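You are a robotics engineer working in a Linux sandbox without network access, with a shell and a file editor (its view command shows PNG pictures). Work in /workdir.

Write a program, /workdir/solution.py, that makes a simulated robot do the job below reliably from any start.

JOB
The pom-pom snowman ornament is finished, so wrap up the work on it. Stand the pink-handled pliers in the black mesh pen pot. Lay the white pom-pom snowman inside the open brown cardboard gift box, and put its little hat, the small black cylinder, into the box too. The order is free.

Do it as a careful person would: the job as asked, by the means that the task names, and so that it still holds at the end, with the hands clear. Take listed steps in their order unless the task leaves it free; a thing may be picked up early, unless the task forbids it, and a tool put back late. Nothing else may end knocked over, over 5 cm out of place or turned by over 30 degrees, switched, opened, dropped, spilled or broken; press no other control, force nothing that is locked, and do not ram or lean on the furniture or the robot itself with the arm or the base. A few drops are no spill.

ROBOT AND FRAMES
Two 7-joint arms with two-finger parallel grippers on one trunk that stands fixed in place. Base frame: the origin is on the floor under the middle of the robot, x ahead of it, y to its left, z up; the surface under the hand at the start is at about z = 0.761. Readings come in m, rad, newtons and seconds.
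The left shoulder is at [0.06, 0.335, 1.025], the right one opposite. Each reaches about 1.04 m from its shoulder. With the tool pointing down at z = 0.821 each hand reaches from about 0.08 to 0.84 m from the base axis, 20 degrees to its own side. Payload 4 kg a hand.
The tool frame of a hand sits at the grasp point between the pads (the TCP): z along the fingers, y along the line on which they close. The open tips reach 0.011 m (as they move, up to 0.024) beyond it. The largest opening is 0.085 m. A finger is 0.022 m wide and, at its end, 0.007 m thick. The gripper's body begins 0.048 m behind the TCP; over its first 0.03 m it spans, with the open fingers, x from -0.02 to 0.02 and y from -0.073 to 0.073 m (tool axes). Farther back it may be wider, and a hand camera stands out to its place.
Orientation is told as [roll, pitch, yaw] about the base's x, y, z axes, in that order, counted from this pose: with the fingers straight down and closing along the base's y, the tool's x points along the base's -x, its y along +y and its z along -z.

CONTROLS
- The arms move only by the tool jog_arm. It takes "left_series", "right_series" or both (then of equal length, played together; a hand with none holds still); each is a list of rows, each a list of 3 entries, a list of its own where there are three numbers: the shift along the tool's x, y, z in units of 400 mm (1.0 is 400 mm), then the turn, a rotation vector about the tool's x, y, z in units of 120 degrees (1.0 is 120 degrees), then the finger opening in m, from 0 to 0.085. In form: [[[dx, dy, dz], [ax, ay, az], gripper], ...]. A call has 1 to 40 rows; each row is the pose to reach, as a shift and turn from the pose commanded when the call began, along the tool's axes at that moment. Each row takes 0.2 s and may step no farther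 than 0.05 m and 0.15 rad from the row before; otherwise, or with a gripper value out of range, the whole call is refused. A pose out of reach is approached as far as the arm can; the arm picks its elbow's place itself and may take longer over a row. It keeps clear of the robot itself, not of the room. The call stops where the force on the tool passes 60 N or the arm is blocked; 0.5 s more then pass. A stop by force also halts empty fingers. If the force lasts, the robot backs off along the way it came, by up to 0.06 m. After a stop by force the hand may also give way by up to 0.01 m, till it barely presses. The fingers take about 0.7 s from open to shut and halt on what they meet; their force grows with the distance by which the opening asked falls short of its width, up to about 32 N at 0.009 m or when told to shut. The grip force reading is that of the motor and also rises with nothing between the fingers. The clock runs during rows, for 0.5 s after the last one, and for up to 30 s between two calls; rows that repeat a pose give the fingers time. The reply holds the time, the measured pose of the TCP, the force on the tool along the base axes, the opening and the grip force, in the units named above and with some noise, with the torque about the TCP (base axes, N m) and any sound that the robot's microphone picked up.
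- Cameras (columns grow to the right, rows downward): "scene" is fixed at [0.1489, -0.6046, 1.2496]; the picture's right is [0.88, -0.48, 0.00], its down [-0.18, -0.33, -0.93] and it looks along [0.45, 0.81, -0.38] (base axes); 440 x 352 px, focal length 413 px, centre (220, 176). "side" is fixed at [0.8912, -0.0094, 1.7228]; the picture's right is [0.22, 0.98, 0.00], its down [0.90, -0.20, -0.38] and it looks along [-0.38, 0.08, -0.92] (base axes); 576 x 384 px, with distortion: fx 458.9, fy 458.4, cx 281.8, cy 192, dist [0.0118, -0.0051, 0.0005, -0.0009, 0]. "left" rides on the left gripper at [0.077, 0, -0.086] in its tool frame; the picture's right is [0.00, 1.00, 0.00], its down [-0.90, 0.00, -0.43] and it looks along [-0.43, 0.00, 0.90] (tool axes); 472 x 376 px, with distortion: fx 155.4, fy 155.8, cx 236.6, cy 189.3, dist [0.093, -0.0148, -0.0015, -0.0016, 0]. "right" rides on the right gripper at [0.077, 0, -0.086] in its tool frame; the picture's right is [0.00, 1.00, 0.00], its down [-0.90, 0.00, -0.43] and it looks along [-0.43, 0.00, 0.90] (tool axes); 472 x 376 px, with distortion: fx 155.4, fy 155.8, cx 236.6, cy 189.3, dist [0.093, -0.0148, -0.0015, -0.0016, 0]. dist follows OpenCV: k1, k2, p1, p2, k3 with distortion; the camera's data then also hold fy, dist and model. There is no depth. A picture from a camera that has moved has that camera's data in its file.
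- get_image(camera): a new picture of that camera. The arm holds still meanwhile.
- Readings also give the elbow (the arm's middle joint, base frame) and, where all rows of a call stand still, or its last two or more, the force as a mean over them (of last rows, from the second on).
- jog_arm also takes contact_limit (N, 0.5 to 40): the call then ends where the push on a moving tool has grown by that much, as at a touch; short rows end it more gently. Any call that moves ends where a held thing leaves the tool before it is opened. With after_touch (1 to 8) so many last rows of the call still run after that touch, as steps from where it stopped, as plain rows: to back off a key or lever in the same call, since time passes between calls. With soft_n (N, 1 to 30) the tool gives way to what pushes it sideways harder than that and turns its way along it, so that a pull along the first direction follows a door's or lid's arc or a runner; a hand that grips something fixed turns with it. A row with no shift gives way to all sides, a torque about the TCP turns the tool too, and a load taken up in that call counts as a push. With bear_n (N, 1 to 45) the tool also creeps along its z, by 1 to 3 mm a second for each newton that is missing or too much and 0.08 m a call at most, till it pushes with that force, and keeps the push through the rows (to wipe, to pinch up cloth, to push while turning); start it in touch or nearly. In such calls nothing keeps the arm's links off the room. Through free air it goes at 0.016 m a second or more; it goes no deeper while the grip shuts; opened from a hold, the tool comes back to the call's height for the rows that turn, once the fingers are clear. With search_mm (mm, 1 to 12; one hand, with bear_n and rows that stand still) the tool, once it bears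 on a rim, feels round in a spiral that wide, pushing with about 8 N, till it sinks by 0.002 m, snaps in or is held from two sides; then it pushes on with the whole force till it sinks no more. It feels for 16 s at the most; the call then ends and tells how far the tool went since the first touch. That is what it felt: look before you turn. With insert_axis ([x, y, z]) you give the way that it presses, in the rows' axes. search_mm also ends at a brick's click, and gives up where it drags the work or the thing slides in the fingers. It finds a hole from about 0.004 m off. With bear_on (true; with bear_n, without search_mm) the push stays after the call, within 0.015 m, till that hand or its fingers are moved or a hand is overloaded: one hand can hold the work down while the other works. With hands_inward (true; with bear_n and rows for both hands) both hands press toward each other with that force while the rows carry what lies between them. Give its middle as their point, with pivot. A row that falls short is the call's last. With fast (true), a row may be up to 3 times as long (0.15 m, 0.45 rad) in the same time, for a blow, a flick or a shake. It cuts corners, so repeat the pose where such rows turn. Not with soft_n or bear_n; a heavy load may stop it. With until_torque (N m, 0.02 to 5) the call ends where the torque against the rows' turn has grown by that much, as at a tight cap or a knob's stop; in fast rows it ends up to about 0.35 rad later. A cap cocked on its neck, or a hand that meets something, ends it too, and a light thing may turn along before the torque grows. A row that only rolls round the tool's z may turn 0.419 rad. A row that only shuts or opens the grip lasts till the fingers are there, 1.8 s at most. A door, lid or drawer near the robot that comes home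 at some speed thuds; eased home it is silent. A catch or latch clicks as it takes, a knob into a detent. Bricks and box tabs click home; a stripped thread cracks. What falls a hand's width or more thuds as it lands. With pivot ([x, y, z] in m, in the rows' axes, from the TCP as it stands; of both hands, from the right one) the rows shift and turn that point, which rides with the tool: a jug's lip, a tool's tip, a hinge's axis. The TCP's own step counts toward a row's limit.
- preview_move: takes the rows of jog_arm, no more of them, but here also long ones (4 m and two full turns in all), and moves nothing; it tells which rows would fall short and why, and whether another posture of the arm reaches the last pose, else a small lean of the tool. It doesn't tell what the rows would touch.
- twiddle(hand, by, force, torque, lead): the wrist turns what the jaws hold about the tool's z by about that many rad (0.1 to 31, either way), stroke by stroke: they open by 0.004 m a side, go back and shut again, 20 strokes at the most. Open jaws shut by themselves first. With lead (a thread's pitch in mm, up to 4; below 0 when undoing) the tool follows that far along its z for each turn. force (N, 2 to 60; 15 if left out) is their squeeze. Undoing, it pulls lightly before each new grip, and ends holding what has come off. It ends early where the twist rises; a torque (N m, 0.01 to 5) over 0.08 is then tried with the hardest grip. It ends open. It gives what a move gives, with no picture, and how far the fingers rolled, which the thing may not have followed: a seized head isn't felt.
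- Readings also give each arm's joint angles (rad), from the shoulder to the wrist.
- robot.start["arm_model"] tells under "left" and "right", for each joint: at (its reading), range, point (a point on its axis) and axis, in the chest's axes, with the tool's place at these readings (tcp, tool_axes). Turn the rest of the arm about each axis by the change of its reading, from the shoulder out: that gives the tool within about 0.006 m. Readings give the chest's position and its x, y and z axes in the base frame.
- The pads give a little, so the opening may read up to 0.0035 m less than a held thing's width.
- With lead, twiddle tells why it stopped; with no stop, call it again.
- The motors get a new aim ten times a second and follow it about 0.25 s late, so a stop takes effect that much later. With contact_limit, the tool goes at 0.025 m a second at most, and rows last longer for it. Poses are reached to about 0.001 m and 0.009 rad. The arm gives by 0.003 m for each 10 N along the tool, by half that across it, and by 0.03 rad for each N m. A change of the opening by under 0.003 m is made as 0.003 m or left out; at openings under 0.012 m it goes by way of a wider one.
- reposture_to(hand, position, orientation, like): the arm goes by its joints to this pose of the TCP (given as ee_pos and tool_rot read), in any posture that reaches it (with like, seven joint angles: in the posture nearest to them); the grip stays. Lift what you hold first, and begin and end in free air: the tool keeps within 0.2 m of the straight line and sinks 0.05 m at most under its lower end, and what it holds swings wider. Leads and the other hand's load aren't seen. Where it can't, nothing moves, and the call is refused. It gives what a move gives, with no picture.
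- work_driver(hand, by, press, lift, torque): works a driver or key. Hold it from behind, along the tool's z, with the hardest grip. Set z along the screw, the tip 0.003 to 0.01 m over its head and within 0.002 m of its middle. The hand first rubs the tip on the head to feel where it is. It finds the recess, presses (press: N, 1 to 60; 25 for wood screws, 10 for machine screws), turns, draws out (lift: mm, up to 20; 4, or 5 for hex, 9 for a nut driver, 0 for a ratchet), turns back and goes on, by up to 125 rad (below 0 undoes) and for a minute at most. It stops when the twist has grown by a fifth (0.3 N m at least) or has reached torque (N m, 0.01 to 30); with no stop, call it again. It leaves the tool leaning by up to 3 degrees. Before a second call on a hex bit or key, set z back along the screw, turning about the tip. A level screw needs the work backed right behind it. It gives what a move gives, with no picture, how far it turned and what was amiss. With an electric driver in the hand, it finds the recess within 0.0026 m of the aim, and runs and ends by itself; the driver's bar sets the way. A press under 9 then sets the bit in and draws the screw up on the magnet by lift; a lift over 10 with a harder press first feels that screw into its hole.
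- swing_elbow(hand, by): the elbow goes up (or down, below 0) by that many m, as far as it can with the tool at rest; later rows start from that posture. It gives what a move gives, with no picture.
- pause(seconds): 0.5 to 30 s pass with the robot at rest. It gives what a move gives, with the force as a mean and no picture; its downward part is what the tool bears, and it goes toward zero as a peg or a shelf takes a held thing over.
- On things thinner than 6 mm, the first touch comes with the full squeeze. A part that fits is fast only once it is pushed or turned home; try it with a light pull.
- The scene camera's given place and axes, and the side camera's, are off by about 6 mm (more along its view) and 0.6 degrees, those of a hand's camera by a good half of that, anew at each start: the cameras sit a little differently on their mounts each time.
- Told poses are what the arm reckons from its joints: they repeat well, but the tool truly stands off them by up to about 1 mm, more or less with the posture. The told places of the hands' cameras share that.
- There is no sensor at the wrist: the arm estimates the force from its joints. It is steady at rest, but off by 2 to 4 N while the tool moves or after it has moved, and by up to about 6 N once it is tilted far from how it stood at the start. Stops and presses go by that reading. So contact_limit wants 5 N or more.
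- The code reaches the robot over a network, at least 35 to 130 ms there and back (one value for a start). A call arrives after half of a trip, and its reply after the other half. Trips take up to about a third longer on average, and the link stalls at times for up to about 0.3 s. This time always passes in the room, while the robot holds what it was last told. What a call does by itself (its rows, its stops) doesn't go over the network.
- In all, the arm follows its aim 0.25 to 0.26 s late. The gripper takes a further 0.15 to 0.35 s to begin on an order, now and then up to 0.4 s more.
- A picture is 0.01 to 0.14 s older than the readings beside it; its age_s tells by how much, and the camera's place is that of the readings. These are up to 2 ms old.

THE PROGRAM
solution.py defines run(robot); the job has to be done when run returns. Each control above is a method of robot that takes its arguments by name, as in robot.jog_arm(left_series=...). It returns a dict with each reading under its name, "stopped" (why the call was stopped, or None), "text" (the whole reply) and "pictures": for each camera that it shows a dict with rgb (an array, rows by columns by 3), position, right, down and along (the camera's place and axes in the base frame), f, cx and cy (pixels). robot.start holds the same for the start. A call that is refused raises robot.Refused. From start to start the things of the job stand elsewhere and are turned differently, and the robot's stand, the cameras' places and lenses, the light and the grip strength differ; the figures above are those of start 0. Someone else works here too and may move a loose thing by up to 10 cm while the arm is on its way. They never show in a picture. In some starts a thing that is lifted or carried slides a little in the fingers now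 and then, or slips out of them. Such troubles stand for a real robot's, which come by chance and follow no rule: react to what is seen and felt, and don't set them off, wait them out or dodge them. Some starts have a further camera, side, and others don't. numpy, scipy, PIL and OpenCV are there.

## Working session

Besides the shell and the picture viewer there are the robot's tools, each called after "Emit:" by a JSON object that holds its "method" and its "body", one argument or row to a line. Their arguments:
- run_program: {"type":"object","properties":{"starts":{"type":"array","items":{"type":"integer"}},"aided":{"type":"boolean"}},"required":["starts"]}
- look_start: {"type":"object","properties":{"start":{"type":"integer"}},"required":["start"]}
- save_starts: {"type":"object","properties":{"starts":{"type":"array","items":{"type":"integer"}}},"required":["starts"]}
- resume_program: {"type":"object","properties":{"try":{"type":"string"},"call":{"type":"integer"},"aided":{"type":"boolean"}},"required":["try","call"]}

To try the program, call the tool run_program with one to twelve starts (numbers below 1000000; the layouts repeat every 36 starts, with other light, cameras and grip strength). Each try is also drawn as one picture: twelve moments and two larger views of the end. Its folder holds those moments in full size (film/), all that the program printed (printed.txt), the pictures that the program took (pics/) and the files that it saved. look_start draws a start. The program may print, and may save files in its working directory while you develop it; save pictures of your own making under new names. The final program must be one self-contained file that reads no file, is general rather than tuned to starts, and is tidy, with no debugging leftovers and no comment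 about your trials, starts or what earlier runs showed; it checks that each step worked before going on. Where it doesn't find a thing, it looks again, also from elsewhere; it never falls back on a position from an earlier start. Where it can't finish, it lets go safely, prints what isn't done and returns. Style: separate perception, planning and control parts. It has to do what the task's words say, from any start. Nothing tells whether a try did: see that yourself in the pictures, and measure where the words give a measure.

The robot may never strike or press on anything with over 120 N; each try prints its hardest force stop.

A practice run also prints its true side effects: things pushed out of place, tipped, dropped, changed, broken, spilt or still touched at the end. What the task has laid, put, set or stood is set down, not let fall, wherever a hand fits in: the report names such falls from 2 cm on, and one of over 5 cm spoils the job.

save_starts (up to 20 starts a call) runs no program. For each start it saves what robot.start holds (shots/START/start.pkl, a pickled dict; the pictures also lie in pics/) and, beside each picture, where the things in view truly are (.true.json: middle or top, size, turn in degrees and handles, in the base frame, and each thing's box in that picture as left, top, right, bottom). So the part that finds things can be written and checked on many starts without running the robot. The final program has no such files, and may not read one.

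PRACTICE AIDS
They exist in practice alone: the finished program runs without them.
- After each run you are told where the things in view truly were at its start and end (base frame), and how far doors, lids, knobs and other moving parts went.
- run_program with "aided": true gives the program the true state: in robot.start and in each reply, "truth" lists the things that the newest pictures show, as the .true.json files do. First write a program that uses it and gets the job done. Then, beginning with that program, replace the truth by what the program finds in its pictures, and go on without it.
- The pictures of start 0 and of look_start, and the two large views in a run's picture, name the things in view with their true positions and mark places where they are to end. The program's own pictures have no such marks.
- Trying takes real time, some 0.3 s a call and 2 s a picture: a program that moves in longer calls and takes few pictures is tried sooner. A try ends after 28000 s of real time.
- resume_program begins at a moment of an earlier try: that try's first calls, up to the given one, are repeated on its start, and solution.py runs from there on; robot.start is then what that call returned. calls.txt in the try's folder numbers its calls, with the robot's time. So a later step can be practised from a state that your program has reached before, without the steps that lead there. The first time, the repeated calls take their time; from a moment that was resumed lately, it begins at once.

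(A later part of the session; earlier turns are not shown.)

View /workdir/view/a.png

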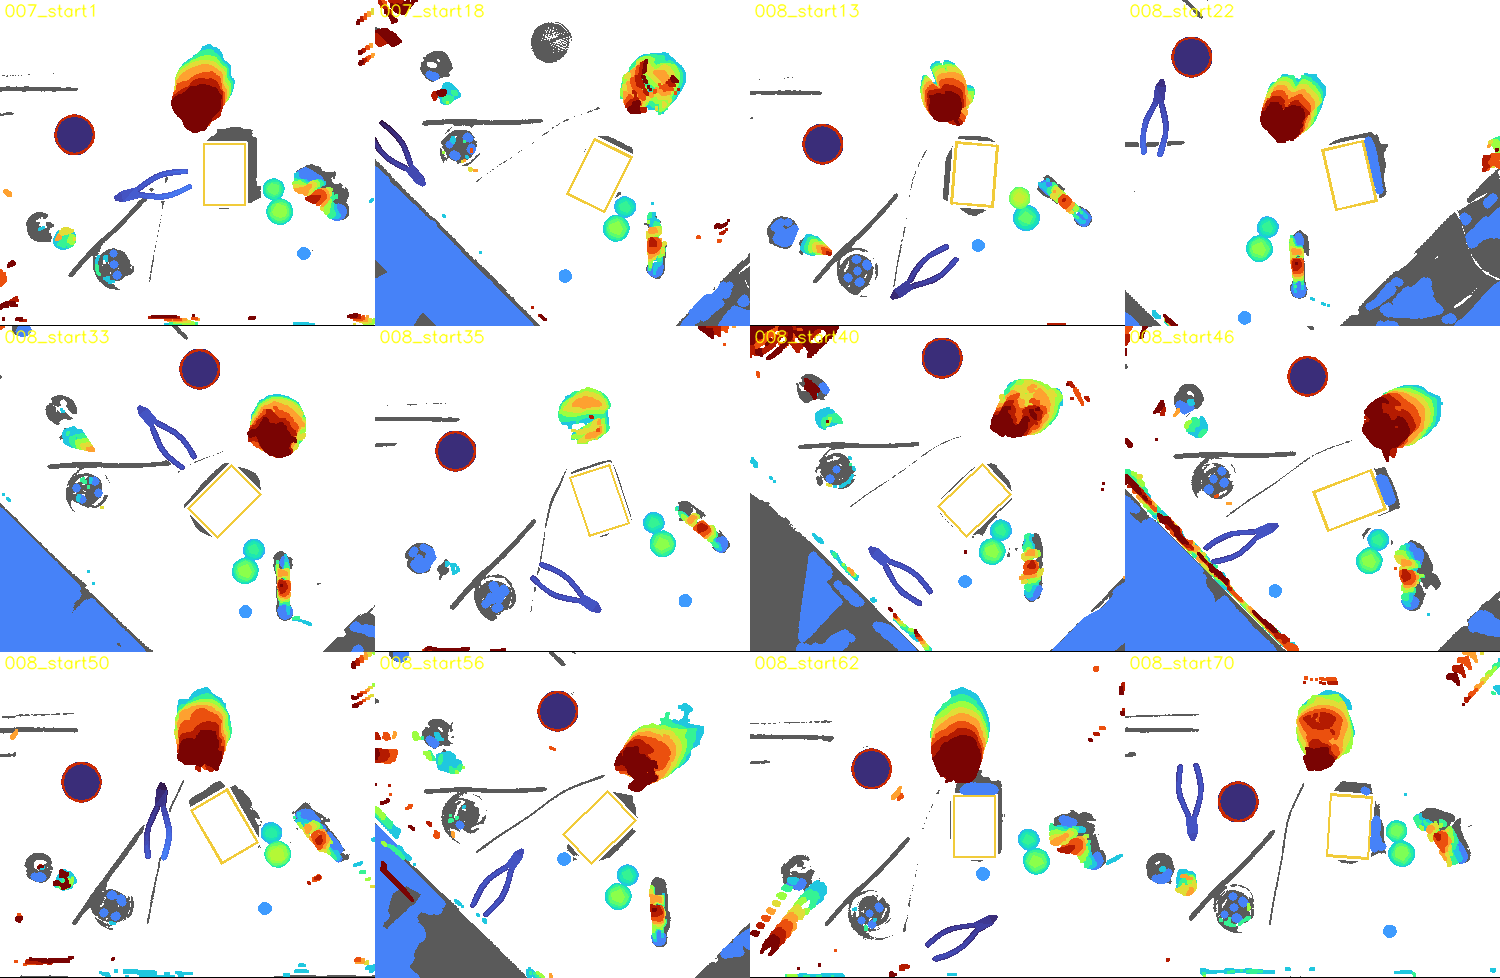

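```bash
cd /workdir && wc -l src/*.py dev/*.py && cat src/00_head.py src/10_geometry.py
```

```text
   15 src/00_head.py
  206 src/10_geometry.py
  154 src/20_views.py
   83 src/21_calibration.py
  177 src/22_fit.py
  134 src/23_scene.py
  119 src/40_control.py
   64 dev/base.py
   45 dev/collect.py
   43 dev/common.py
   30 dev/evalfind.py
   28 dev/hooks.py
   58 dev/per.py
 1156 total
"""Wrap up the snowman ornament: hat and snowman into the gift box, pliers into the pen pot.

Parts: geometry (frames, shapes, kinematics), perception (pictures to poses),
planning (poses to grasps and set-downs), control (motions) and the job itself.
All poses are 4 x 4 matrices in the base frame, lengths in m, angles in rad.
"""
import itertools
import warnings
from dataclasses import dataclass

import cv2
import numpy as np
from scipy import ndimage, optimize
from scipy.spatial.transform import Rotation

# ======================================================================================
# Geometry
# ======================================================================================

TABLE_Z = 0.761
SIDES = {"left": 1, "right": -1}
UP = np.array([0.0, 0.0, 1.0])
DEG = np.pi / 180

BOX_SIZE = np.array([0.125, 0.085, 0.070])      # frame: middle of the underside, x lengthwise
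BOX_WALL, BOX_FLOOR = 0.003, 0.004
POT_RADIUS, POT_HEIGHT, POT_FLOOR = 0.040, 0.098, 0.004     # frame: middle of the underside
HAT_RADIUS, HAT_HEIGHT = 0.0125, 0.022          # frame: its middle
BALL_CENTRES = np.array([[0, 0, 0], [0.046, 0, -0.005]])    # snowman: body, head
BALL_RADII = np.array([0.026, 0.021])
FLUFF = 0.003                                   # loose yarn around each ball
NOSE = np.array([0.044, -0.004, 0.019])
HANDLE_RADIUS = 0.005                           # pliers' frame: tip of the jaws, handles along -x
HANDLE_LINE = np.array([[-0.050, 0.0065], [-0.0685, 0.014], [-0.0885, 0.0204], [-0.1085, 0.0224],
                        [-0.1285, 0.0202], [-0.149, 0.016]])


def frame(position=(0, 0, 0), rotation=np.eye(3)):
    pose = np.eye(4)
    pose[:3, :3], pose[:3, 3] = rotation, position
    return pose


def carry(pose, points):
    """Points of a frame, expressed in its parent; pose may be a stack of poses."""
    moved = np.asarray(points) @ np.swapaxes(pose[..., :3, :3], -1, -2)
    return moved + (pose[:3, 3] if pose.ndim == 2 else pose[:, None, :3, 3])


def shifted(pose, shift):
    return frame(pose[:3, 3] + shift, pose[:3, :3])


def turn(vector):
    return Rotation.from_rotvec(vector).as_matrix()


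def turn_vector(rotation):
    return Rotation.from_matrix(rotation).as_rotvec()


def level(angle):
    """The horizontal unit vector with this heading."""
    return np.array([np.cos(angle), np.sin(angle), 0.0])


def heading(vector):
    return np.arctan2(vector[..., 1], vector[..., 0])


def wrap(angle):
    return (angle + np.pi) % (2 * np.pi) - np.pi


def lean(angle, toward):
    """The turn that swings a downward axis by an angle toward a heading."""
    return turn(angle * level(toward - np.pi / 2))


def hand_down(camera_heading):
    """Tool axes with the fingers straight down and the camera on the side of that heading."""
    return turn(camera_heading * UP) @ np.diag([1.0, -1.0, -1.0])


def gap_between(a, b):
    """Distance and angle between two poses."""
    return (np.linalg.norm(a[:3, 3] - b[:3, 3]),
            np.linalg.norm(turn_vector(a[:3, :3].T @ b[:3, :3])))


def cuboid(xs, ys, zs):
    return np.array(list(itertools.product(xs, ys, zs)), float)


def circle(radius, z=0.0, count=24):
    angles = np.linspace(0, 2 * np.pi, count, endpoint=False)
    return np.c_[radius * np.cos(angles), radius * np.sin(angles), np.full(count, z)]


def cylinder(radius, bottom, top, count=24):
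    return np.r_[circle(radius, bottom, count), circle(radius, top, count)]


def sphere(radius, count=120):
    z = np.linspace(-1, 1, count)
    angles = np.arange(count) * np.pi * (3 - np.sqrt(5))
    return radius * np.c_[np.sqrt(1 - z * z) * np.cos(angles), np.sqrt(1 - z * z) * np.sin(angles), z]


def tip_reach(opening):
    """How far the fingertips stand beyond the TCP; they move on an arc."""
    return np.sqrt(0.0575 ** 2 - (opening / 2 - 0.0055) ** 2) - 0.033


def finger_sections(opening):
    """The links of one finger and half of the palm: (half width in x, outline in tool y, z)."""
    pad = np.array([opening / 2, tip_reach(opening)])
    elbow, crank = pad + [0.026, -0.051], np.array([0.062, pad[1] - 0.098])
    knuckle, root = pad + [0.008, -0.044], np.array([0.013, -0.077])
    across = np.array([0.006, 0.0])
    return [
        (0.011, pad + [[0, 0], [0.008, 0], [0.0145, -0.012], [0.0145, -0.040], [0, -0.040]]),
        (0.0135, pad + [[0, -0.040], [0.0145, -0.039], [0.027, -0.043], [0.032, -0.051], [0, -0.051]]),
        (0.0135, np.array([elbow - across, elbow + across, crank + across, crank - across])),
        (0.0195, np.array([knuckle + [0, 0.005], knuckle + across, root + across, root - across,
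                           knuckle - across])),
        (0.020, np.array([[0, -0.048], [0.024, -0.048], [0.042, -0.080], [0, -0.080]])),
    ]


def gripper_parts(opening):
    """Convex parts of fingers and palm in the tool frame."""
    return [np.array([[x, side * y, z] for x in (-half, half) for y, z in outline])
            for side in (1, -1) for half, outline in finger_sections(opening)]


WRIST_PARTS = [cylinder(0.043, -0.140, -0.080, 12), cylinder(0.047, -0.350, -0.140, 12),
               cuboid((0.035, 0.105), (-0.025, 0.025), (-0.125, -0.075))]


def hand_points(opening, spacing=0.005):
    """Points on the outside of the whole hand in the tool frame."""
    points = []
    for half, outline in finger_sections(opening):
        for a, b in zip(outline, np.roll(outline, -1, axis=0)):
            count = int(np.ceil(np.linalg.norm(b - a) / spacing))
            for y, z in np.linspace(a, b, count, endpoint=False):
                points.append(cuboid((-half, 0, half), (-y, y), (z,)))
    points += [circle(0.040 if z > -0.14 else 0.047, z, 12) for z in np.arange(-0.09, -0.36, -0.03)]
    points.append(cuboid(np.linspace(0.06, 0.105, 4), (-0.025, 0, 0.025), (-0.125, -0.075)))
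    return np.concatenate(points)


class Kinematics:
    """One arm's joints, from the model that the robot tells at the start."""

    STRETCH = 0.728     # farthest comfortable distance from the shoulder to the wrist

    def __init__(self, start, side):
        model = start["arm_model"][side]
        chest = frame(start["chest position"], np.array(start["chest axes"]).T)
        self.rest, self.limits = np.array(model["at"]), np.array(model["range"])
        self.points = carry(chest, model["point"])
        self.axes = np.array(model["axis"]) @ chest[:3, :3].T
        self.axes /= np.linalg.norm(self.axes, axis=1, keepdims=True)
        tool_axes = Rotation.from_matrix(np.array(model["tool_axes"]).T).as_matrix()
        self.tool = chest @ frame(model["tcp"], tool_axes)
        self.shoulder = self.points[1]
        self.hand_length = (self.tool[:3, 3] - self.points[5]) @ self.tool[:3, 2]
        self.spin = self.axes[0, 2]

    def chain(self, joints):
        """The tool pose, and each joint's point and axis."""
        rotation, shift = np.eye(3), np.zeros(3)
        points, axes = np.empty((7, 3)), np.empty((7, 3))
        for i, step in enumerate(turn(self.axes * (joints - self.rest)[:, None])):
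            points[i], axes[i] = rotation @ self.points[i] + shift, rotation @ self.axes[i]
            rotation = rotation @ step
            shift = points[i] - rotation @ self.points[i]
        return frame(shift, rotation) @ self.tool, points, axes

    def wrist(self, poses):
        """The wrist's place as seen from the shoulder."""
        return poses[..., :3, 3] - self.hand_length * poses[..., :3, 2] - self.shoulder

    def stretch(self, poses):
        return np.linalg.norm(self.wrist(poses), axis=-1)

    def roll(self, poses):
        """About how far the last joint is turned from the middle of its range."""
        normal = np.cross(UP, self.wrist(poses))
        return np.arctan2(np.sum(poses[..., :3, 0] * normal, axis=-1),
                          -np.sum(poses[..., :3, 1] * normal, axis=-1))

    def solve(self, pose):
        """Joint angles with the elbow up that put the tool at a pose, or None."""
        if self.stretch(pose) > self.STRETCH + 0.004:
            return None
        wrist = self.wrist(pose)
        bend = 2 * np.arccos(min(np.linalg.norm(wrist) / 0.735, 0.99))
        raised = np.arctan2(np.hypot(wrist[0], wrist[1]), wrist[2]) - 0.43 * bend
        pointing = np.arctan2(pose[:3, 2] @ level(heading(wrist)), pose[2, 2]) % (2 * np.pi)
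        joints = np.array([self.spin * heading(wrist), raised, 0, bend, 0, pointing - raised - bend,
                           self.spin * self.roll(pose)])
        for _ in range(60):
            tool, points, axes = self.chain(joints)
            error = np.r_[pose[:3, 3] - tool[:3, 3], 0.3 * turn_vector(pose[:3, :3] @ tool[:3, :3].T)]
            if np.linalg.norm(error) < 5e-4:
                return joints
            jacobian = np.r_[np.cross(axes, tool[:3, 3] - points).T, 0.3 * axes.T]
            step = jacobian.T @ np.linalg.solve(jacobian @ jacobian.T + 1e-4 * np.eye(6), error)
            joints = np.clip(joints + step * min(1, 0.3 / np.abs(step).max()),
                             self.limits[:, 0] + 0.08, self.limits[:, 1] - 0.08)
        return None


def tool_pose(readings, side):
    rotation = Rotation.from_euler("xyz", readings[side + "_tool_rot"]).as_matrix()
    return frame(readings[side + "_ee_pos"], rotation @ hand_down(np.pi))
```

```bash
cd /workdir && cat src/20_views.py src/21_calibration.py
```

```text
# ======================================================================================
# Perception
# ======================================================================================

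def ramp(values, zero, one):
    """0 at one threshold, 1 at the other, linear between."""
    return np.clip((values - zero) / (one - zero), 0, 1).astype(np.float32)


def blur(image, sigma):
    return cv2.GaussianBlur(image, (0, 0), sigma)


def disc(radius):
    reach = int(np.ceil(radius))
    steps = np.arange(-reach, reach + 1)
    return (np.hypot(*np.meshgrid(steps, steps)) <= radius + 0.01).astype(np.uint8)


class Grid:
    """Square cells over a part of the table; rows run along x, columns along y."""

    def __init__(self, low, high, cell):
        self.low, self.cell = np.array(low[:2], float), cell
        xs, ys = (np.arange(a, b, cell) for a, b in zip(self.low, high))
        self.xy = np.stack(np.meshgrid(xs, ys, indexing="ij"), axis=-1)
        self.shape = self.xy.shape[:2]

    @classmethod
    def around(cls, centre, reach, cell):
        return cls(centre[:2] - reach, centre[:2] + reach, cell)

    def plane(self, z):
        return np.dstack([self.xy, np.full(self.shape, z)])

    def index(self, points):
        cells = np.rint((points[..., :2] - self.low) / self.cell).astype(int)
        return tuple(np.clip(cells[..., k], 0, self.shape[k] - 1) for k in (0, 1))


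class View:
    """An undistorted picture, its camera's place, and what each pixel looks like."""

    def __init__(self, name, picture, mounts, robot_parts, tints):
        self.name, self.mounts = name, mounts
        axes = np.array([picture["right"], picture["down"], picture["along"]]).T
        self.told_pose = frame(picture["position"], Rotation.from_matrix(axes).as_matrix())
        self.focal = np.array([picture["f"], picture.get("fy", picture["f"])])
        self.centre = np.array([picture["cx"], picture["cy"]]) - 0.5
        lens = np.array([[self.focal[0], 0, self.centre[0]], [0, self.focal[1], self.centre[1]], [0, 0, 1]])
        self.shape = picture["rgb"].shape[:2]
        source = cv2.initUndistortRectifyMap(lens, np.array(picture.get("dist", np.zeros(5)), float), None,
                                             lens, self.shape[::-1], cv2.CV_32FC1)
        self.rgb = cv2.remap(np.float32(picture["rgb"]), *source, cv2.INTER_LINEAR, None, cv2.BORDER_REPLICATE)
        framed = cv2.remap(np.ones(self.shape, np.uint8), *source, cv2.INTER_NEAREST) > 0
        margin = disc(5 if name in SIDES else 7)
        self.clear = framed & ~cv2.dilate(self.mask(robot_parts), margin).astype(bool)
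        self.cues = colour_cues(self.rgb, paper_colour(self, tints))

    @property
    def pose(self):
        return self.told_pose @ self.mounts[self.name]

    def project(self, points):
        """Pixels of points; those behind the camera land far outside the picture."""
        pose = self.pose
        local = (points - pose[:3, 3]) @ pose[:3, :3]
        return np.clip(local[..., :2] / np.maximum(local[..., 2:], 0.005) * self.focal, -2e4, 2e4) + self.centre

    def rays(self, pixels):
        """Directions of pixels in the camera's frame."""
        flat = (pixels - self.centre) / self.focal
        return np.concatenate([flat, np.ones(flat.shape[:-1] + (1,))], axis=-1)

    def depth(self, points):
        return (points - self.pose[:3, 3]) @ self.pose[:3, 2]

    def scale(self, point):
        """Pixels to the metre at a point."""
        return self.focal[0] / max(self.depth(point), 0.05)

    def sample(self, image, points):
        """The image's values at a table of points, 0 outside the picture."""
        return cv2.remap(np.float32(image), np.float32(self.project(points)), None, cv2.INTER_LINEAR)

    def mask(self, parts):
        """The pixels covered by convex parts."""
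        mask = np.zeros(self.shape, np.uint8)
        for part in parts:
            if self.depth(part).max() > 0.02:
                outline = cv2.convexHull(np.float32(self.project(part)))
                cv2.fillConvexPoly(mask, np.int32(np.rint(outline * 16)), 1, shift=4)
        return mask


def robot_parts(readings, models, camera):
    """Convex parts of both arms, as far as they can hide something from this camera."""
    parts = []
    for side, model in models.items():
        tool = tool_pose(readings, side)
        hand = gripper_parts(min(readings[side + "_grip_width"], 0.085))
        parts += [carry(tool, part) for part in hand + ([] if camera == side else WRIST_PARTS)]
        if camera != side:
            joints = model.chain(np.array(readings[side + "_joint angles"]))[1][1::2]
            parts += [np.r_[a + sphere(0.075, 30), b + sphere(0.075, 30)] for a, b in zip(joints, joints[1:])]
    return parts


WORK_AREA = (0.15, -0.50), (1.15, 0.95)


def paper_colour(view, tints):
    """The colour of the paper that covers the table; tints collects what this camera made of it."""
    plane = Grid((0.30, -0.30), (0.95, 0.80), 0.008).plane(TABLE_Z)
    colours = view.sample(blur(view.rgb, 1.0), plane)[view.sample(view.clear, plane) > 0.99] + 1
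    colours = colours[colours.max(axis=1) < 1.5 * colours.min(axis=1)]
    brightness, tint = 180.0, np.ones(3)
    if len(colours) > 50:
        colours = colours[colours.mean(axis=1) >= 0.6 * np.percentile(colours.mean(axis=1), 90)]
        brightness = np.median(colours.mean(axis=1))
        tint = np.median(colours / colours.mean(axis=1, keepdims=True), axis=0)
        if brightness * tint.max() < 240:
            tints.append(tint)
    return np.float32(brightness * (np.median(tints, axis=0) if tints else tint))


def colour_cues(rgb, paper):
    """Maps from 0 to 1 that tell how much each pixel looks like each material."""
    logs = np.log((rgb + 6) / (paper + 6))
    light = logs.mean(axis=2)
    smooth = blur(logs, 0.7)
    warm, yellow = smooth[..., 0] - smooth[..., 1], smooth[..., 1] - smooth[..., 2]
    hue = yellow / np.maximum(warm, 0.1)
    tint = blur(warm + yellow, 0.8)
    grey = ramp(np.hypot(warm, yellow), 0.40, 0.22)
    fine = blur(light, 0.6)
    speckle = np.minimum(blur(cv2.morphologyEx(fine, cv2.MORPH_TOPHAT, disc(3.5)), 2.0),
                         blur(cv2.morphologyEx(fine, cv2.MORPH_BLACKHAT, disc(3.5)), 2.0))
    cues = dict(
        light=light,
        brown=(np.minimum(ramp(yellow, 0.08, 0.22), ramp(warm, 0.03, 0.11))
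               * ramp(hue, 0.6, 0.85) * ramp(warm, 0.70, 0.55)),
        pink=ramp(warm, 0.15, 0.50) * ramp(hue, -0.15, -0.35),
        red=ramp(warm, 0.35, 0.70) * ramp(np.abs(hue), 0.40, 0.25),
        orange=ramp(warm, 0.30, 0.55) * ramp(hue, 0.25, 0.45) * ramp(light, -0.9, -0.7),
        black=ramp(light, -0.55, -1.00) * grey,
        dark=ramp(light, -0.25, -0.65) * grey,
        wire=ramp(cv2.morphologyEx(light, cv2.MORPH_BLACKHAT, disc(4)), 0.05, 0.35) * grey,
        fluffy=(ramp(tint, -0.015, -0.045) * ramp(speckle, 0.004, 0.012)
                * ramp(blur(light, 2.0), -1.1, -0.8) * grey),
        gaudy=ramp(tint, 0.05, 0.10),
    )
    cues["clutter"] = np.maximum(ramp(np.hypot(warm, yellow), 0.12, 0.25), cues["black"]) * ramp(hue, -0.3, -0.1) ** (warm > 0.1)
    return cues


class Calibration:
    """Corrects how the cameras sit on their mounts, so that their views of the table agree."""

    GRID = Grid(*WORK_AREA, 0.0015)
    MARK_Z = TABLE_Z + 0.004
    PARTNERS = 12       # earlier views that each new one is compared with

    def __init__(self, cameras):
        self.cameras = list(cameras)
        self.mounts = {name: np.eye(4) for name in cameras}
        self.spread = np.array([[0.003, 0.003, 0.006] + [0.35 * DEG] * 3 if name in SIDES else
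                                [0.005, 0.005, 0.010] + [0.6 * DEG] * 3 for name in cameras])
        self.flats, self.matches = [], []

    def _flatten(self, view):
        """The view laid flat on the table with its contrast evened out, and where it is of use."""
        plane = self.GRID.plane(self.MARK_Z)
        pixel_size = np.maximum(view.depth(plane), 0) ** 1.5 / view.focal[0] / np.sqrt(view.pose[2, 3] - TABLE_Z)
        usable = (view.sample(view.clear, plane) > 0.99) & (pixel_size < 0.0045)
        light = blur(view.sample(view.cues["light"], plane), 1.3)
        image = np.uint8(np.clip(128 + 350 * (light - blur(light, 5)), 0, 255))
        return image, cv2.erode(np.uint8(usable), disc(10))

    def _sightings(self, view, pose, cells):
        """Camera number, told camera pose and ray for cells of a view that was flattened from a pose."""
        points = np.c_[self.GRID.low + cells[:, ::-1] * self.GRID.cell, np.full(len(cells), self.MARK_Z)]
        return (np.full(len(cells), self.cameras.index(view.name)),
                np.repeat(view.told_pose[None], len(cells), axis=0), carry(np.linalg.inv(pose), points))

    def add(self, view):
        """Finds the view's marks on the table again in earlier views."""
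        image, usable = self._flatten(view)
        corners = cv2.goodFeaturesToTrack(image, 200, 0.02, 10, mask=usable, blockSize=9)
        if corners is None:
            return
        for other, other_pose, other_image, other_usable in self.flats[-self.PARTNERS:]:
            marks = corners[other_usable[tuple(corners[:, 0, ::-1].astype(int).T)] > 0, 0]
            if len(marks) == 0:
                continue
            found = cv2.calcOpticalFlowPyrLK(image, other_image, marks, None, maxLevel=1)[0]
            back = cv2.calcOpticalFlowPyrLK(other_image, image, found, None, maxLevel=1)[0]
            good = (np.linalg.norm(back - marks, axis=1) < 0.5) & (np.linalg.norm(found - marks, axis=1) < 20)
            for k in np.flatnonzero(good):
                patches = (cv2.getRectSubPix(image, (21, 21), marks[k].tolist()),
                           cv2.getRectSubPix(other_image, (21, 21), found[k].tolist()))
                good[k] = cv2.matchTemplate(*patches, cv2.TM_CCOEFF_NORMED)[0, 0] > 0.8
            if good.any():
                self.matches.append(self._sightings(view, view.pose, marks[good])
                                    + self._sightings(other, other_pose, found[good]))
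        self.flats.append((view, view.pose, image, usable))

    def _mounts(self, values):
        return np.array([frame(step[:3], turn(step[3:])) for step in values.reshape(-1, 6) * self.spread])

    def _on_table(self, values, cameras, told_poses, rays):
        poses = told_poses @ self._mounts(values)[cameras]
        directions = np.einsum("nij,nj->ni", poses[:, :3, :3], rays)
        slopes = directions[:, :2] / -directions[:, 2:]
        return poses[:, :2, 3] + slopes * (poses[:, 2:3, 3] - self.MARK_Z), slopes

    def solve(self):
        """Robust least squares; a mark's unknown height only shifts it along the parallax."""
        if not self.matches:
            return
        columns = [np.concatenate(column) for column in zip(*self.matches)]
        values = np.zeros(self.spread.size)
        parallax = self._on_table(values, *columns[:3])[1] - self._on_table(values, *columns[3:])[1]
        amount = np.linalg.norm(parallax, axis=1)
        along = parallax / np.maximum(amount, 1e-6)[:, None]

        def gaps(values):
            gap = self._on_table(values, *columns[:3])[0] - self._on_table(values, *columns[3:])[0]
            return np.r_[gap[:, 0] * along[:, 1] - gap[:, 1] * along[:, 0], np.sum(gap * along, axis=1)]

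        base = gaps(values)
        slopes = np.array([gaps(step) - base for step in np.eye(len(values))]).T
        for tolerance in np.geomspace(0.008, 0.001, 30):
            scale = np.r_[np.full(len(amount), tolerance), np.hypot(tolerance, 0.005 * amount)]
            weighted = 0.2 * slopes.T / (scale ** 2 + (base + slopes @ values) ** 2)
            values = -np.linalg.solve(weighted @ slopes + np.eye(len(values)), weighted @ base)
        self.mounts.update(zip(self.cameras, self._mounts(values)))
```

```bash
cd /workdir && cat src/22_fit.py
```

```text
@dataclass
class Kind:
    """What a thing looks like: convex parts in its own frame, by colour cue; the first cue is the main one."""
    layers: dict
    solid: list         # convex parts that a hand has to keep clear of
    rest: float         # height of its frame over what it lies on
    headings: np.ndarray
    covers: tuple       # cues of what may stand in front of it
    enough: float       # the least agreement at which it counts as found
    badge: float = 0.4  # how much of the agreement hangs on the second cue

    @property
    def points(self):
        return np.concatenate(self.solid)

    @property
    def middle(self):
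        return (self.points.min(axis=0) + self.points.max(axis=0)) / 2


def handle_parts():
    beads = [[sphere(HANDLE_RADIUS, 30) + [x, side * y, 0] for x, y in HANDLE_LINE] for side in (1, -1)]
    return [np.r_[a, b] for row in beads for a, b in zip(row, row[1:])]


def rim_parts():
    rings = np.stack([circle(radius, z, 16) for radius in (POT_RADIUS - 0.003, POT_RADIUS)
                      for z in (POT_HEIGHT - 0.005, POT_HEIGHT)], axis=1)
    return list(np.concatenate([rings, np.roll(rings, 1, axis=0)], axis=1))


def wall_parts():
    (x, y), heights = BOX_SIZE[:2] / 2, (0, BOX_SIZE[2])
    return [wall for side in (1, -1) for wall in (cuboid((side * x, side * (x - BOX_WALL)), (-y, y), heights),
                                                  cuboid((-x, x), (side * y, side * (y - BOX_WALL)), heights))]


def ball_parts(fluff):
    return [centre + sphere(radius + fluff) for centre, radius in zip(BALL_CENTRES, BALL_RADII)]


HAT_PART = cylinder(HAT_RADIUS, -HAT_HEIGHT / 2, HAT_HEIGHT / 2)
POT_BASE = cylinder(POT_RADIUS, 0, POT_FLOOR)
PLIERS_HEAD = cuboid((-0.047, -0.015), (-0.010, 0.010), (-0.005, 0.005))
PLIERS_JAWS = np.r_[PLIERS_HEAD[4:], cuboid((0,), (-0.003, 0.003), (-0.003, 0.003))]
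ROUND = np.zeros(1)
KINDS = {
    "box": Kind({"brown": [np.concatenate(wall_parts())]}, wall_parts(),
                0.0, np.arange(0, 180, 15) * DEG, ("fluffy", "red", "black", "pink"), 0.60),
    "pot": Kind({"dark": [POT_BASE], "wire": rim_parts()}, [POT_BASE] + rim_parts(),
                0.0, ROUND, ("brown", "red", "pink"), 0.30, badge=0.8),
    "pliers": Kind({"pink": handle_parts(), "black": [PLIERS_JAWS]}, handle_parts() + [PLIERS_HEAD, PLIERS_JAWS],
                   HANDLE_RADIUS, np.arange(0, 360, 10) * DEG, ("brown", "red"), 0.45),
    "snowman": Kind({"fluffy": ball_parts(FLUFF), "orange": [NOSE + sphere(0.004, 30)]}, ball_parts(0),
                    BALL_RADII[0], np.arange(0, 360, 20) * DEG, ("gaudy",), 0.33, badge=0.3),
    "hat": Kind({"black": [HAT_PART]}, [HAT_PART], HAT_HEIGHT / 2, ROUND, ("brown", "red", "pink"), 0.50),
}
FLAT_DISC = Kind({"black": [cylinder(0.019, 0, 0.002)]}, [cylinder(0.019, 0, 0.002)],
                 0.0, ROUND, KINDS["hat"].covers, 0.45)


def silhouette(outlines, shape):
    """The share of each pixel that convex point sets cover."""
    mask = np.zeros(shape, np.uint8)
    for points in np.int32(np.rint(outlines * 16)):
        cv2.fillConvexPoly(mask, cv2.convexHull(points), 255, cv2.LINE_AA, 4)
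    return mask / np.float32(255)


def uncovered(view, kind):
    """Where a view would show this kind of thing if it were there."""
    return view.clear * (1 - np.max([view.cues[cue] for cue in kind.covers], axis=0))


class Patch:
    """The part of a view around a thing, ready for comparing poses of that thing with it."""

    def __init__(self, view, kind, pose):
        self.view, self.badge = view, kind.badge
        self.parts = {cue: np.array(parts) for cue, parts in kind.layers.items()}
        pixels = view.project(carry(pose, kind.points))
        self.scale = view.scale(carry(pose, kind.middle))
        margin, size = 0.03 * self.scale + 3, np.array(view.shape[::-1])
        self.corner = np.clip(pixels.min(axis=0) - margin, 0, size - 2).astype(int)
        end = np.clip(pixels.max(axis=0) + margin, self.corner + 2, size).astype(int)
        window = np.s_[self.corner[1]:end[1], self.corner[0]:end[0]]
        self.clear, in_sight = np.float32(view.clear[window]), uncovered(view, kind)[window]
        self.pros = {cue: view.cues[cue][window] * self.clear for cue in self.parts}
        self.cons = {cue: (1 - view.cues[cue][window]) * in_sight for cue in self.parts}
        self.gains = {cue: blur(self.pros[cue] - self.cons[cue], 1.2) for cue in self.parts}

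    def _outlines(self, pose, cue):
        return self.view.project(carry(pose, self.parts[cue])) - self.corner

    def score(self, pose):
        """Pixels that speak for a pose, less those that speak against it."""
        return sum(np.vdot(silhouette(self._outlines(pose, cue), gain.shape), gain)
                   for cue, gain in self.gains.items())

    def judge(self, pose):
        """How much of the thing is in sight, and how well its colours fill its outline and end there."""
        sights, contrasts = [], []
        for cue, pros in self.pros.items():
            outlines = self._outlines(pose, cue)
            inside = silhouette(outlines, self.clear.shape)
            core = inside * blur(inside, 1.2) ** 3
            around = cv2.dilate(inside, disc(max(2.5, 0.008 * self.scale))) - cv2.dilate(inside, disc(1))
            framed = np.mean((outlines >= 0).all(axis=-1) & (outlines < self.clear.shape[::-1]).all(axis=-1))
            seen = np.vdot(core, pros + self.cons[cue])
            sights.append(framed * seen / (core.sum() + 0.1))
            contrasts.append(np.vdot(core, pros) / (seen + 0.1) - np.vdot(around, pros) / (np.vdot(around, self.clear) + 1))
        return sights[0], contrasts[0] * (1 - self.badge * sum(1 - contrast for contrast in contrasts[1:]))


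def fit(kind, views, pose, loose=False, stiffness=0.0):
    """The pose nearby at which the thing's outline suits the views best; loose lets it tilt and rise."""
    patches = [patch for patch in (Patch(view, kind, pose) for view in views) if patch.clear.any()]
    middle, reach = carry(pose, kind.middle), np.ptp(kind.points, axis=0).max() / 2
    free = list(range(6)) if loose else [0, 1] if len(kind.headings) == 1 else [0, 1, 5]

    def posed(values):
        step = np.zeros(6)
        step[free] = values
        return frame(middle + step[:3], turn(step[3:] / reach)) @ shifted(pose, -middle)

    def cost(values):
        moved = posed(values)
        return (0.01 + stiffness) * np.sum((1000 * values) ** 2) - sum(patch.score(moved) for patch in patches)

    values = np.zeros(len(free))
    for size in (0.006, 0.002):
        simplex = values + size * np.r_[np.zeros((1, len(free))), np.eye(len(free))]
        values = optimize.minimize(cost, values, method="Nelder-Mead",
                                   options=dict(initial_simplex=simplex, xatol=size / 8, fatol=np.inf)).x
    return posed(values)


def agreement(kind, views, pose):
    """From 0 to 1: how well the views that have the thing in sight bear out this pose."""
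    patches = [Patch(view, kind, pose) for view in views]
    sight, contrast = np.array([patch.judge(pose) for patch in patches]).T
    weights = sight ** 2 * np.minimum([patch.scale / 500 for patch in patches], 1) ** 2
    return np.sum(weights * contrast) / (np.sum(weights) + 0.05)


def consensus(views, cue, plane, kind=None):
    """The mean of a cue over the views that see each point of a plane, sharper views counting more."""
    total, seen = 0, 0
    for view in views:
        weight = np.minimum(view.focal[0] / np.maximum(view.depth(plane), 0.05) / 500, 1.5) ** 2
        found = view.cues[cue] * view.clear
        total = total + weight * view.sample(found, plane)
        seen = seen + weight * view.sample(np.maximum(found, uncovered(view, kind)) if kind else view.clear, plane)
    return np.float32(total / (seen + 0.2))


def guesses(kind, views, base, count):
    """The likeliest poses of a thing that lies at a height, found by its outline from above."""
    grid, half = Grid(*WORK_AREA, 0.003), 40
    poses = [frame(UP * (base + kind.rest), turn(angle * UP)) @ frame(kind.middle * [-1, -1, 0])
             for angle in kind.headings]
    scores = np.zeros((len(poses),) + grid.shape, np.float32)
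    for weight, (cue, parts) in zip((1.0, 0.25), kind.layers.items()):
        found = consensus(views, cue, grid.plane(base + kind.rest + np.mean(parts, axis=(0, 1))[2]), kind)
        for score, pose in zip(scores, poses):
            inside = silhouette(carry(pose, parts)[..., 1::-1] / grid.cell + half, (2 * half + 1,) * 2)
            around = cv2.dilate(inside, disc(4)) - cv2.dilate(inside, disc(1))
            score += weight * cv2.filter2D(found, -1, inside / inside.sum() - around / around.sum())
    results = []
    for _ in range(count):
        k, i, j = np.unravel_index(scores.argmax(), scores.shape)
        results.append(shifted(poses[k], np.r_[grid.xy[i, j], 0]))
        alike = np.abs(wrap(kind.headings - kind.headings[k])) < 60 * DEG
        scores[alike, max(i - 10, 0):i + 11, max(j - 10, 0):j + 11] = -1
    return results
```

```bash
cd /workdir && cat src/23_scene.py src/40_control.py
```

```text
class Scene:
    """All that has been seen so far, and where the things of the job are believed to be."""

    MEMORY = 16         # views that a search draws on

    def __init__(self, cameras, models):
        self.models, self.calibration = models, Calibration(cameras)
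        self.tints = {name: [] for name in cameras}
        self.views, self.poses = [], {}
        self.since = dict.fromkeys(KINDS, 0)    # first view taken after each thing last moved
        self.hints = {name: [] for name in KINDS}

    def add(self, pictures, readings):
        """Takes in pictures of one moment; gives their views."""
        views = [View(name, picture, self.calibration.mounts, robot_parts(readings, self.models, name),
                      self.tints[name]) for name, picture in pictures.items()]
        for view in views:
            self.calibration.add(view)
        self.calibration.solve()
        self.views += views
        return views

    def forget(self, name, hints=(), keep=0):
        """A thing has moved, perhaps to one of some poses; only the last few views may still show it."""
        self.poses.pop(name, None)
        self.since[name], self.hints[name] = len(self.views) - keep, list(hints)

    def views_of(self, name):
        return self.views[self.since[name]:][-self.MEMORY:]

    def _is_other_thing(self, name, pose, views):
        """Whether a find is better explained by something else that looks alike."""
        middle = carry(pose, KINDS[name].middle)
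        if "pot" in self.poses and name in ("hat", "snowman"):
            if np.linalg.norm(middle[:2] - self.poses["pot"][:2, 3]) < POT_RADIUS + 0.005:
                return True
        if name != "hat":
            return False
        if "pliers" in self.poses and np.linalg.norm(middle - carry(self.poses["pliers"], [-0.008, 0, 0])) < 0.015:
            return True
        flat = fit(FLAT_DISC, views, frame([*middle[:2], TABLE_Z]))
        return (sum(Patch(view, FLAT_DISC, flat).score(flat) for view in views)
                > sum(Patch(view, KINDS[name], pose).score(pose) for view in views))

    def _settle(self, name, views, pose):
        """Lets a find tilt and rise where the views clearly ask for that."""
        kind = KINDS[name]
        if name in ("box", "pot") or len({tuple(view.told_pose[:3, 3].round(2)) for view in views}) < 2:
            return pose
        loose = fit(kind, views, pose, loose=True)
        if name == "hat":
            loose = frame(loose[:3, 3])
        rise = np.abs(carry(loose, kind.points)[:, 2] - carry(pose, kind.points)[:, 2]).max()
        return loose if rise > (0.004 if name == "pliers" else 0.007) else pose

    def _candidates(self, name, views):
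        """Groups of poses to try, the likeliest group first."""
        kind = KINDS[name]
        yield [fit(kind, views, hint, loose=name == "pliers") for hint in self.hints[name]]
        yield [fit(kind, views, guess) for guess in guesses(kind, views, TABLE_Z, 5)]
        if name not in ("box", "pot"):
            yield [fit(kind, views, guess, loose=True) for rise in (0.012, 0.030, 0.050, 0.070)
                   for guess in guesses(kind, views, TABLE_Z + rise, 2)]

    def search(self, name):
        """Looks for a thing in the views taken since it last moved; tells whether it was found."""
        kind, views = KINDS[name], self.views_of(name)
        if not views:
            return False
        anchor = self.poses.get("box")
        for group in self._candidates(name, views):
            finds = []
            for pose in group:
                merit = agreement(kind, views, pose)
                if merit > kind.enough and not self._is_other_thing(name, pose, views):
                    remoteness = 0 if anchor is None else gap_between(anchor, pose)[0]
                    finds.append((merit - 0.2 * remoteness, pose))
            if finds:
                self.poses[name] = self._settle(name, views, max(finds, key=lambda find: find[0])[1])
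                return True
        return False

    def sight(self, name, views):
        """The largest share of a thing's place that any of the views shows in some detail."""
        pose = self.poses[name]
        patches = [Patch(view, KINDS[name], pose) for view in views]
        return max(patch.judge(pose)[0] * (patch.scale > 300) for patch in patches)

    def confirm(self, name, views):
        """Whether new views show a thing where it was; if so, they sharpen its pose."""
        kind, before = KINDS[name], self.poses[name]
        now = fit(kind, views, before)
        shift = np.linalg.norm(carry(now, kind.points) - carry(before, kind.points), axis=1).mean()
        if shift > 0.009 or agreement(kind, views, now) < 0.7 * kind.enough:
            return False
        self.poses[name] = fit(kind, self.views_of(name)[-8:], now)
        return True

    def heights(self, grid, without):
        """How high things stand over each cell (0 where nothing does), and where thin clutter lies."""
        heights = np.zeros(grid.shape, np.float32)
        views = self.views[-self.MEMORY:]
        known = np.zeros(grid.shape, np.uint8)
        for name, pose in self.poses.items():
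            outline = carry(pose, KINDS[name].points)
            known |= footprint(grid, outline if name != "pliers" else carry(pose, np.r_[PLIERS_HEAD, PLIERS_JAWS]))
            for part in KINDS[name].solid * (name != without):
                stamp(heights, grid, carry(pose, part))
        for cue, least, keep_off in (("red", 0.7, 0.0), ("fluffy", 0.5, 0.025)):
            free = cv2.dilate(known, disc(keep_off / grid.cell)) == 0
            for z in np.arange(0.024, 0.11, 0.012) + TABLE_Z:
                filled = np.uint8((consensus(views, cue, grid.plane(z)) > least) & free)
                filled = cv2.morphologyEx(filled, cv2.MORPH_OPEN, disc(0.003 / grid.cell))
                heights = np.maximum(heights, filled * np.float32(z + 0.006))
        clutter = np.uint8((consensus(views, "clutter", grid.plane(TABLE_Z + 0.003)) > 0.5)
                           & (cv2.dilate(known, disc(0.005 / grid.cell)) == 0))
        solid = np.uint8((consensus(views, "clutter", grid.plane(TABLE_Z + 0.010)) > 0.75) & (known == 0))
        solid = cv2.morphologyEx(solid, cv2.MORPH_OPEN, disc(0.008 / grid.cell))
        return np.maximum(heights, solid * np.float32(TABLE_Z + 0.018)), clutter


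def footprint(grid, points):
    cells = (points[None, :, 1::-1] - grid.low[::-1]) / grid.cell
    mask = np.zeros(grid.shape, np.uint8)
    return cv2.fillConvexPoly(mask, cv2.convexHull(np.int32(np.rint(cells[0]))), 1)


def stamp(heights, grid, part):
    """Raises a height map to the top of a convex part."""
    levels = np.linspace(part[:, 2].mean(), part[:, 2].max(), 6)
    for low, high in zip(np.r_[0, levels[1:]], levels[1:]):
        np.maximum(heights, footprint(grid, part[part[:, 2] >= low]) * np.float32(high), out=heights)
# ======================================================================================
# Control
# ======================================================================================

class Setback(Exception):
    """A step did not go as planned; the scene has to be looked at anew."""


class Rig:
    """The robot, its two arms and its latest readings."""

    def __init__(self, robot):
        self.robot, self.readings = robot, robot.start
        self.arms = {side: Arm(self, side) for side in SIDES}
        self.fixed_cameras = [name for name in robot.start["pictures"] if name not in SIDES]

    def call(self, control, **arguments):
        try:
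            reply = getattr(self.robot, control)(**arguments)
        except self.robot.Refused as refusal:
            raise Setback(f"{control} was refused ({refusal})") from refusal
        if "left_ee_pos" in reply:
            self.readings = reply
        return reply

    def picture(self, camera):
        return self.call("get_image", camera=camera)["pictures"][camera]


class Arm:
    """Motions of one arm and its gripper."""

    ROWS_A_CALL = 40
    TOUCH_FORCE = 6.0

    def __init__(self, rig, side):
        self.rig, self.side = rig, side
        self.model = Kinematics(rig.readings, side)
        self.opening = 0.085

    def read(self, name):
        return self.rig.readings[f"{self.side}_{name}"]

    @property
    def pose(self):
        return tool_pose(self.rig.readings, self.side)

    def _series(self, path):
        inverse = np.linalg.inv(self.pose)
        steps = [inverse @ pose for pose in path]
        return {self.side + "_series": [
            [(step[:3, 3] / 0.4).tolist(), (turn_vector(step[:3, :3]) / (120 * DEG)).tolist(),
             float(self.opening)] for step in steps]}

    def _follow(self, path, **options):
        """Runs along closely spaced poses; tells why it stopped early, if it did."""
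        while path:
            here = self.pose
            leg = list(itertools.takewhile(lambda pose: gap_between(here, pose)[1] < 3.0,
                                           path[:self.ROWS_A_CALL]))
            if not leg:
                return "the hand is far from its path"
            stopped = self.rig.call("jog_arm", **self._series(leg), **options)["stopped"]
            if stopped:
                return stopped
            path = path[len(leg):]
        return None

    def _line(self, goal, step):
        start = self.pose
        distance, angle = gap_between(start, goal)
        swing = turn_vector(start[:3, :3].T @ goal[:3, :3])
        count = int(max(1, np.ceil(distance / step), np.ceil(angle / (3 * step))))
        return [frame(start[:3, 3] + t * (goal[:3, 3] - start[:3, 3]), start[:3, :3] @ turn(t * swing))
                for t in np.arange(1, count + 1) / count]

    def _arc(self, goal, joints, step):
        """The way on which all joints turn evenly, kept from sagging under the straight line."""
        start, now = self.pose, np.array(self.read("joint angles"))
        shares = np.linspace(0, 1, 201)
        poses = [self.model.chain(now + t * (joints - now))[0] for t in shares]
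        first, last = start[:3, 3] - poses[0][:3, 3], goal[:3, 3] - poses[-1][:3, 3]
        for t, pose in zip(shares, poses):
            pose[:3, 3] += first + t * (last - first)
            pose[2, 3] = max(pose[2, 3], min(start[2, 3], goal[2, 3]))
        gaps = np.array([gap_between(a, b) for a, b in zip(poses, poses[1:])])
        progress = np.cumsum(np.maximum(gaps[:, 0] / step, gaps[:, 1] / (3 * step)))
        marks = np.linspace(0, progress[-1], int(np.ceil(progress[-1])) + 1)[1:-1]
        return [poses[i] for i in np.searchsorted(progress, marks) + 1] + [goal]

    def near(self, goal, distance=0.006, angle=2 * DEG):
        off, turned = gap_between(self.pose, goal)
        return off < distance and turned < angle

    def move(self, goal, step=0.03):
        """A straight move through free air."""
        stopped = self._follow(self._line(goal, step))
        if stopped or not self.near(goal):
            raise Setback(f"the {self.side} hand did not get through ({stopped or 'out of reach'})")

    def feel(self, goal):
        """A slow straight move that ends at a touch; tells how far short of the goal it ended."""
        self._follow(self._line(goal, 0.02), contact_limit=self.TOUCH_FORCE)
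        return gap_between(self.pose, goal)[0]

    def travel(self, goal, step=0.04):
        """A long move through free air, to the arm's usual posture for the goal."""
        joints = self.model.solve(goal)
        if joints is None:
            raise Setback(f"the {self.side} arm cannot reach its goal")
        stopped = self._follow(self._arc(goal, joints, step))
        if stopped or not self.near(goal):
            raise Setback(f"the {self.side} hand did not get through ({stopped or 'out of reach'})")

    def grip(self, opening):
        self.opening = opening
        self._follow([self.pose])
```

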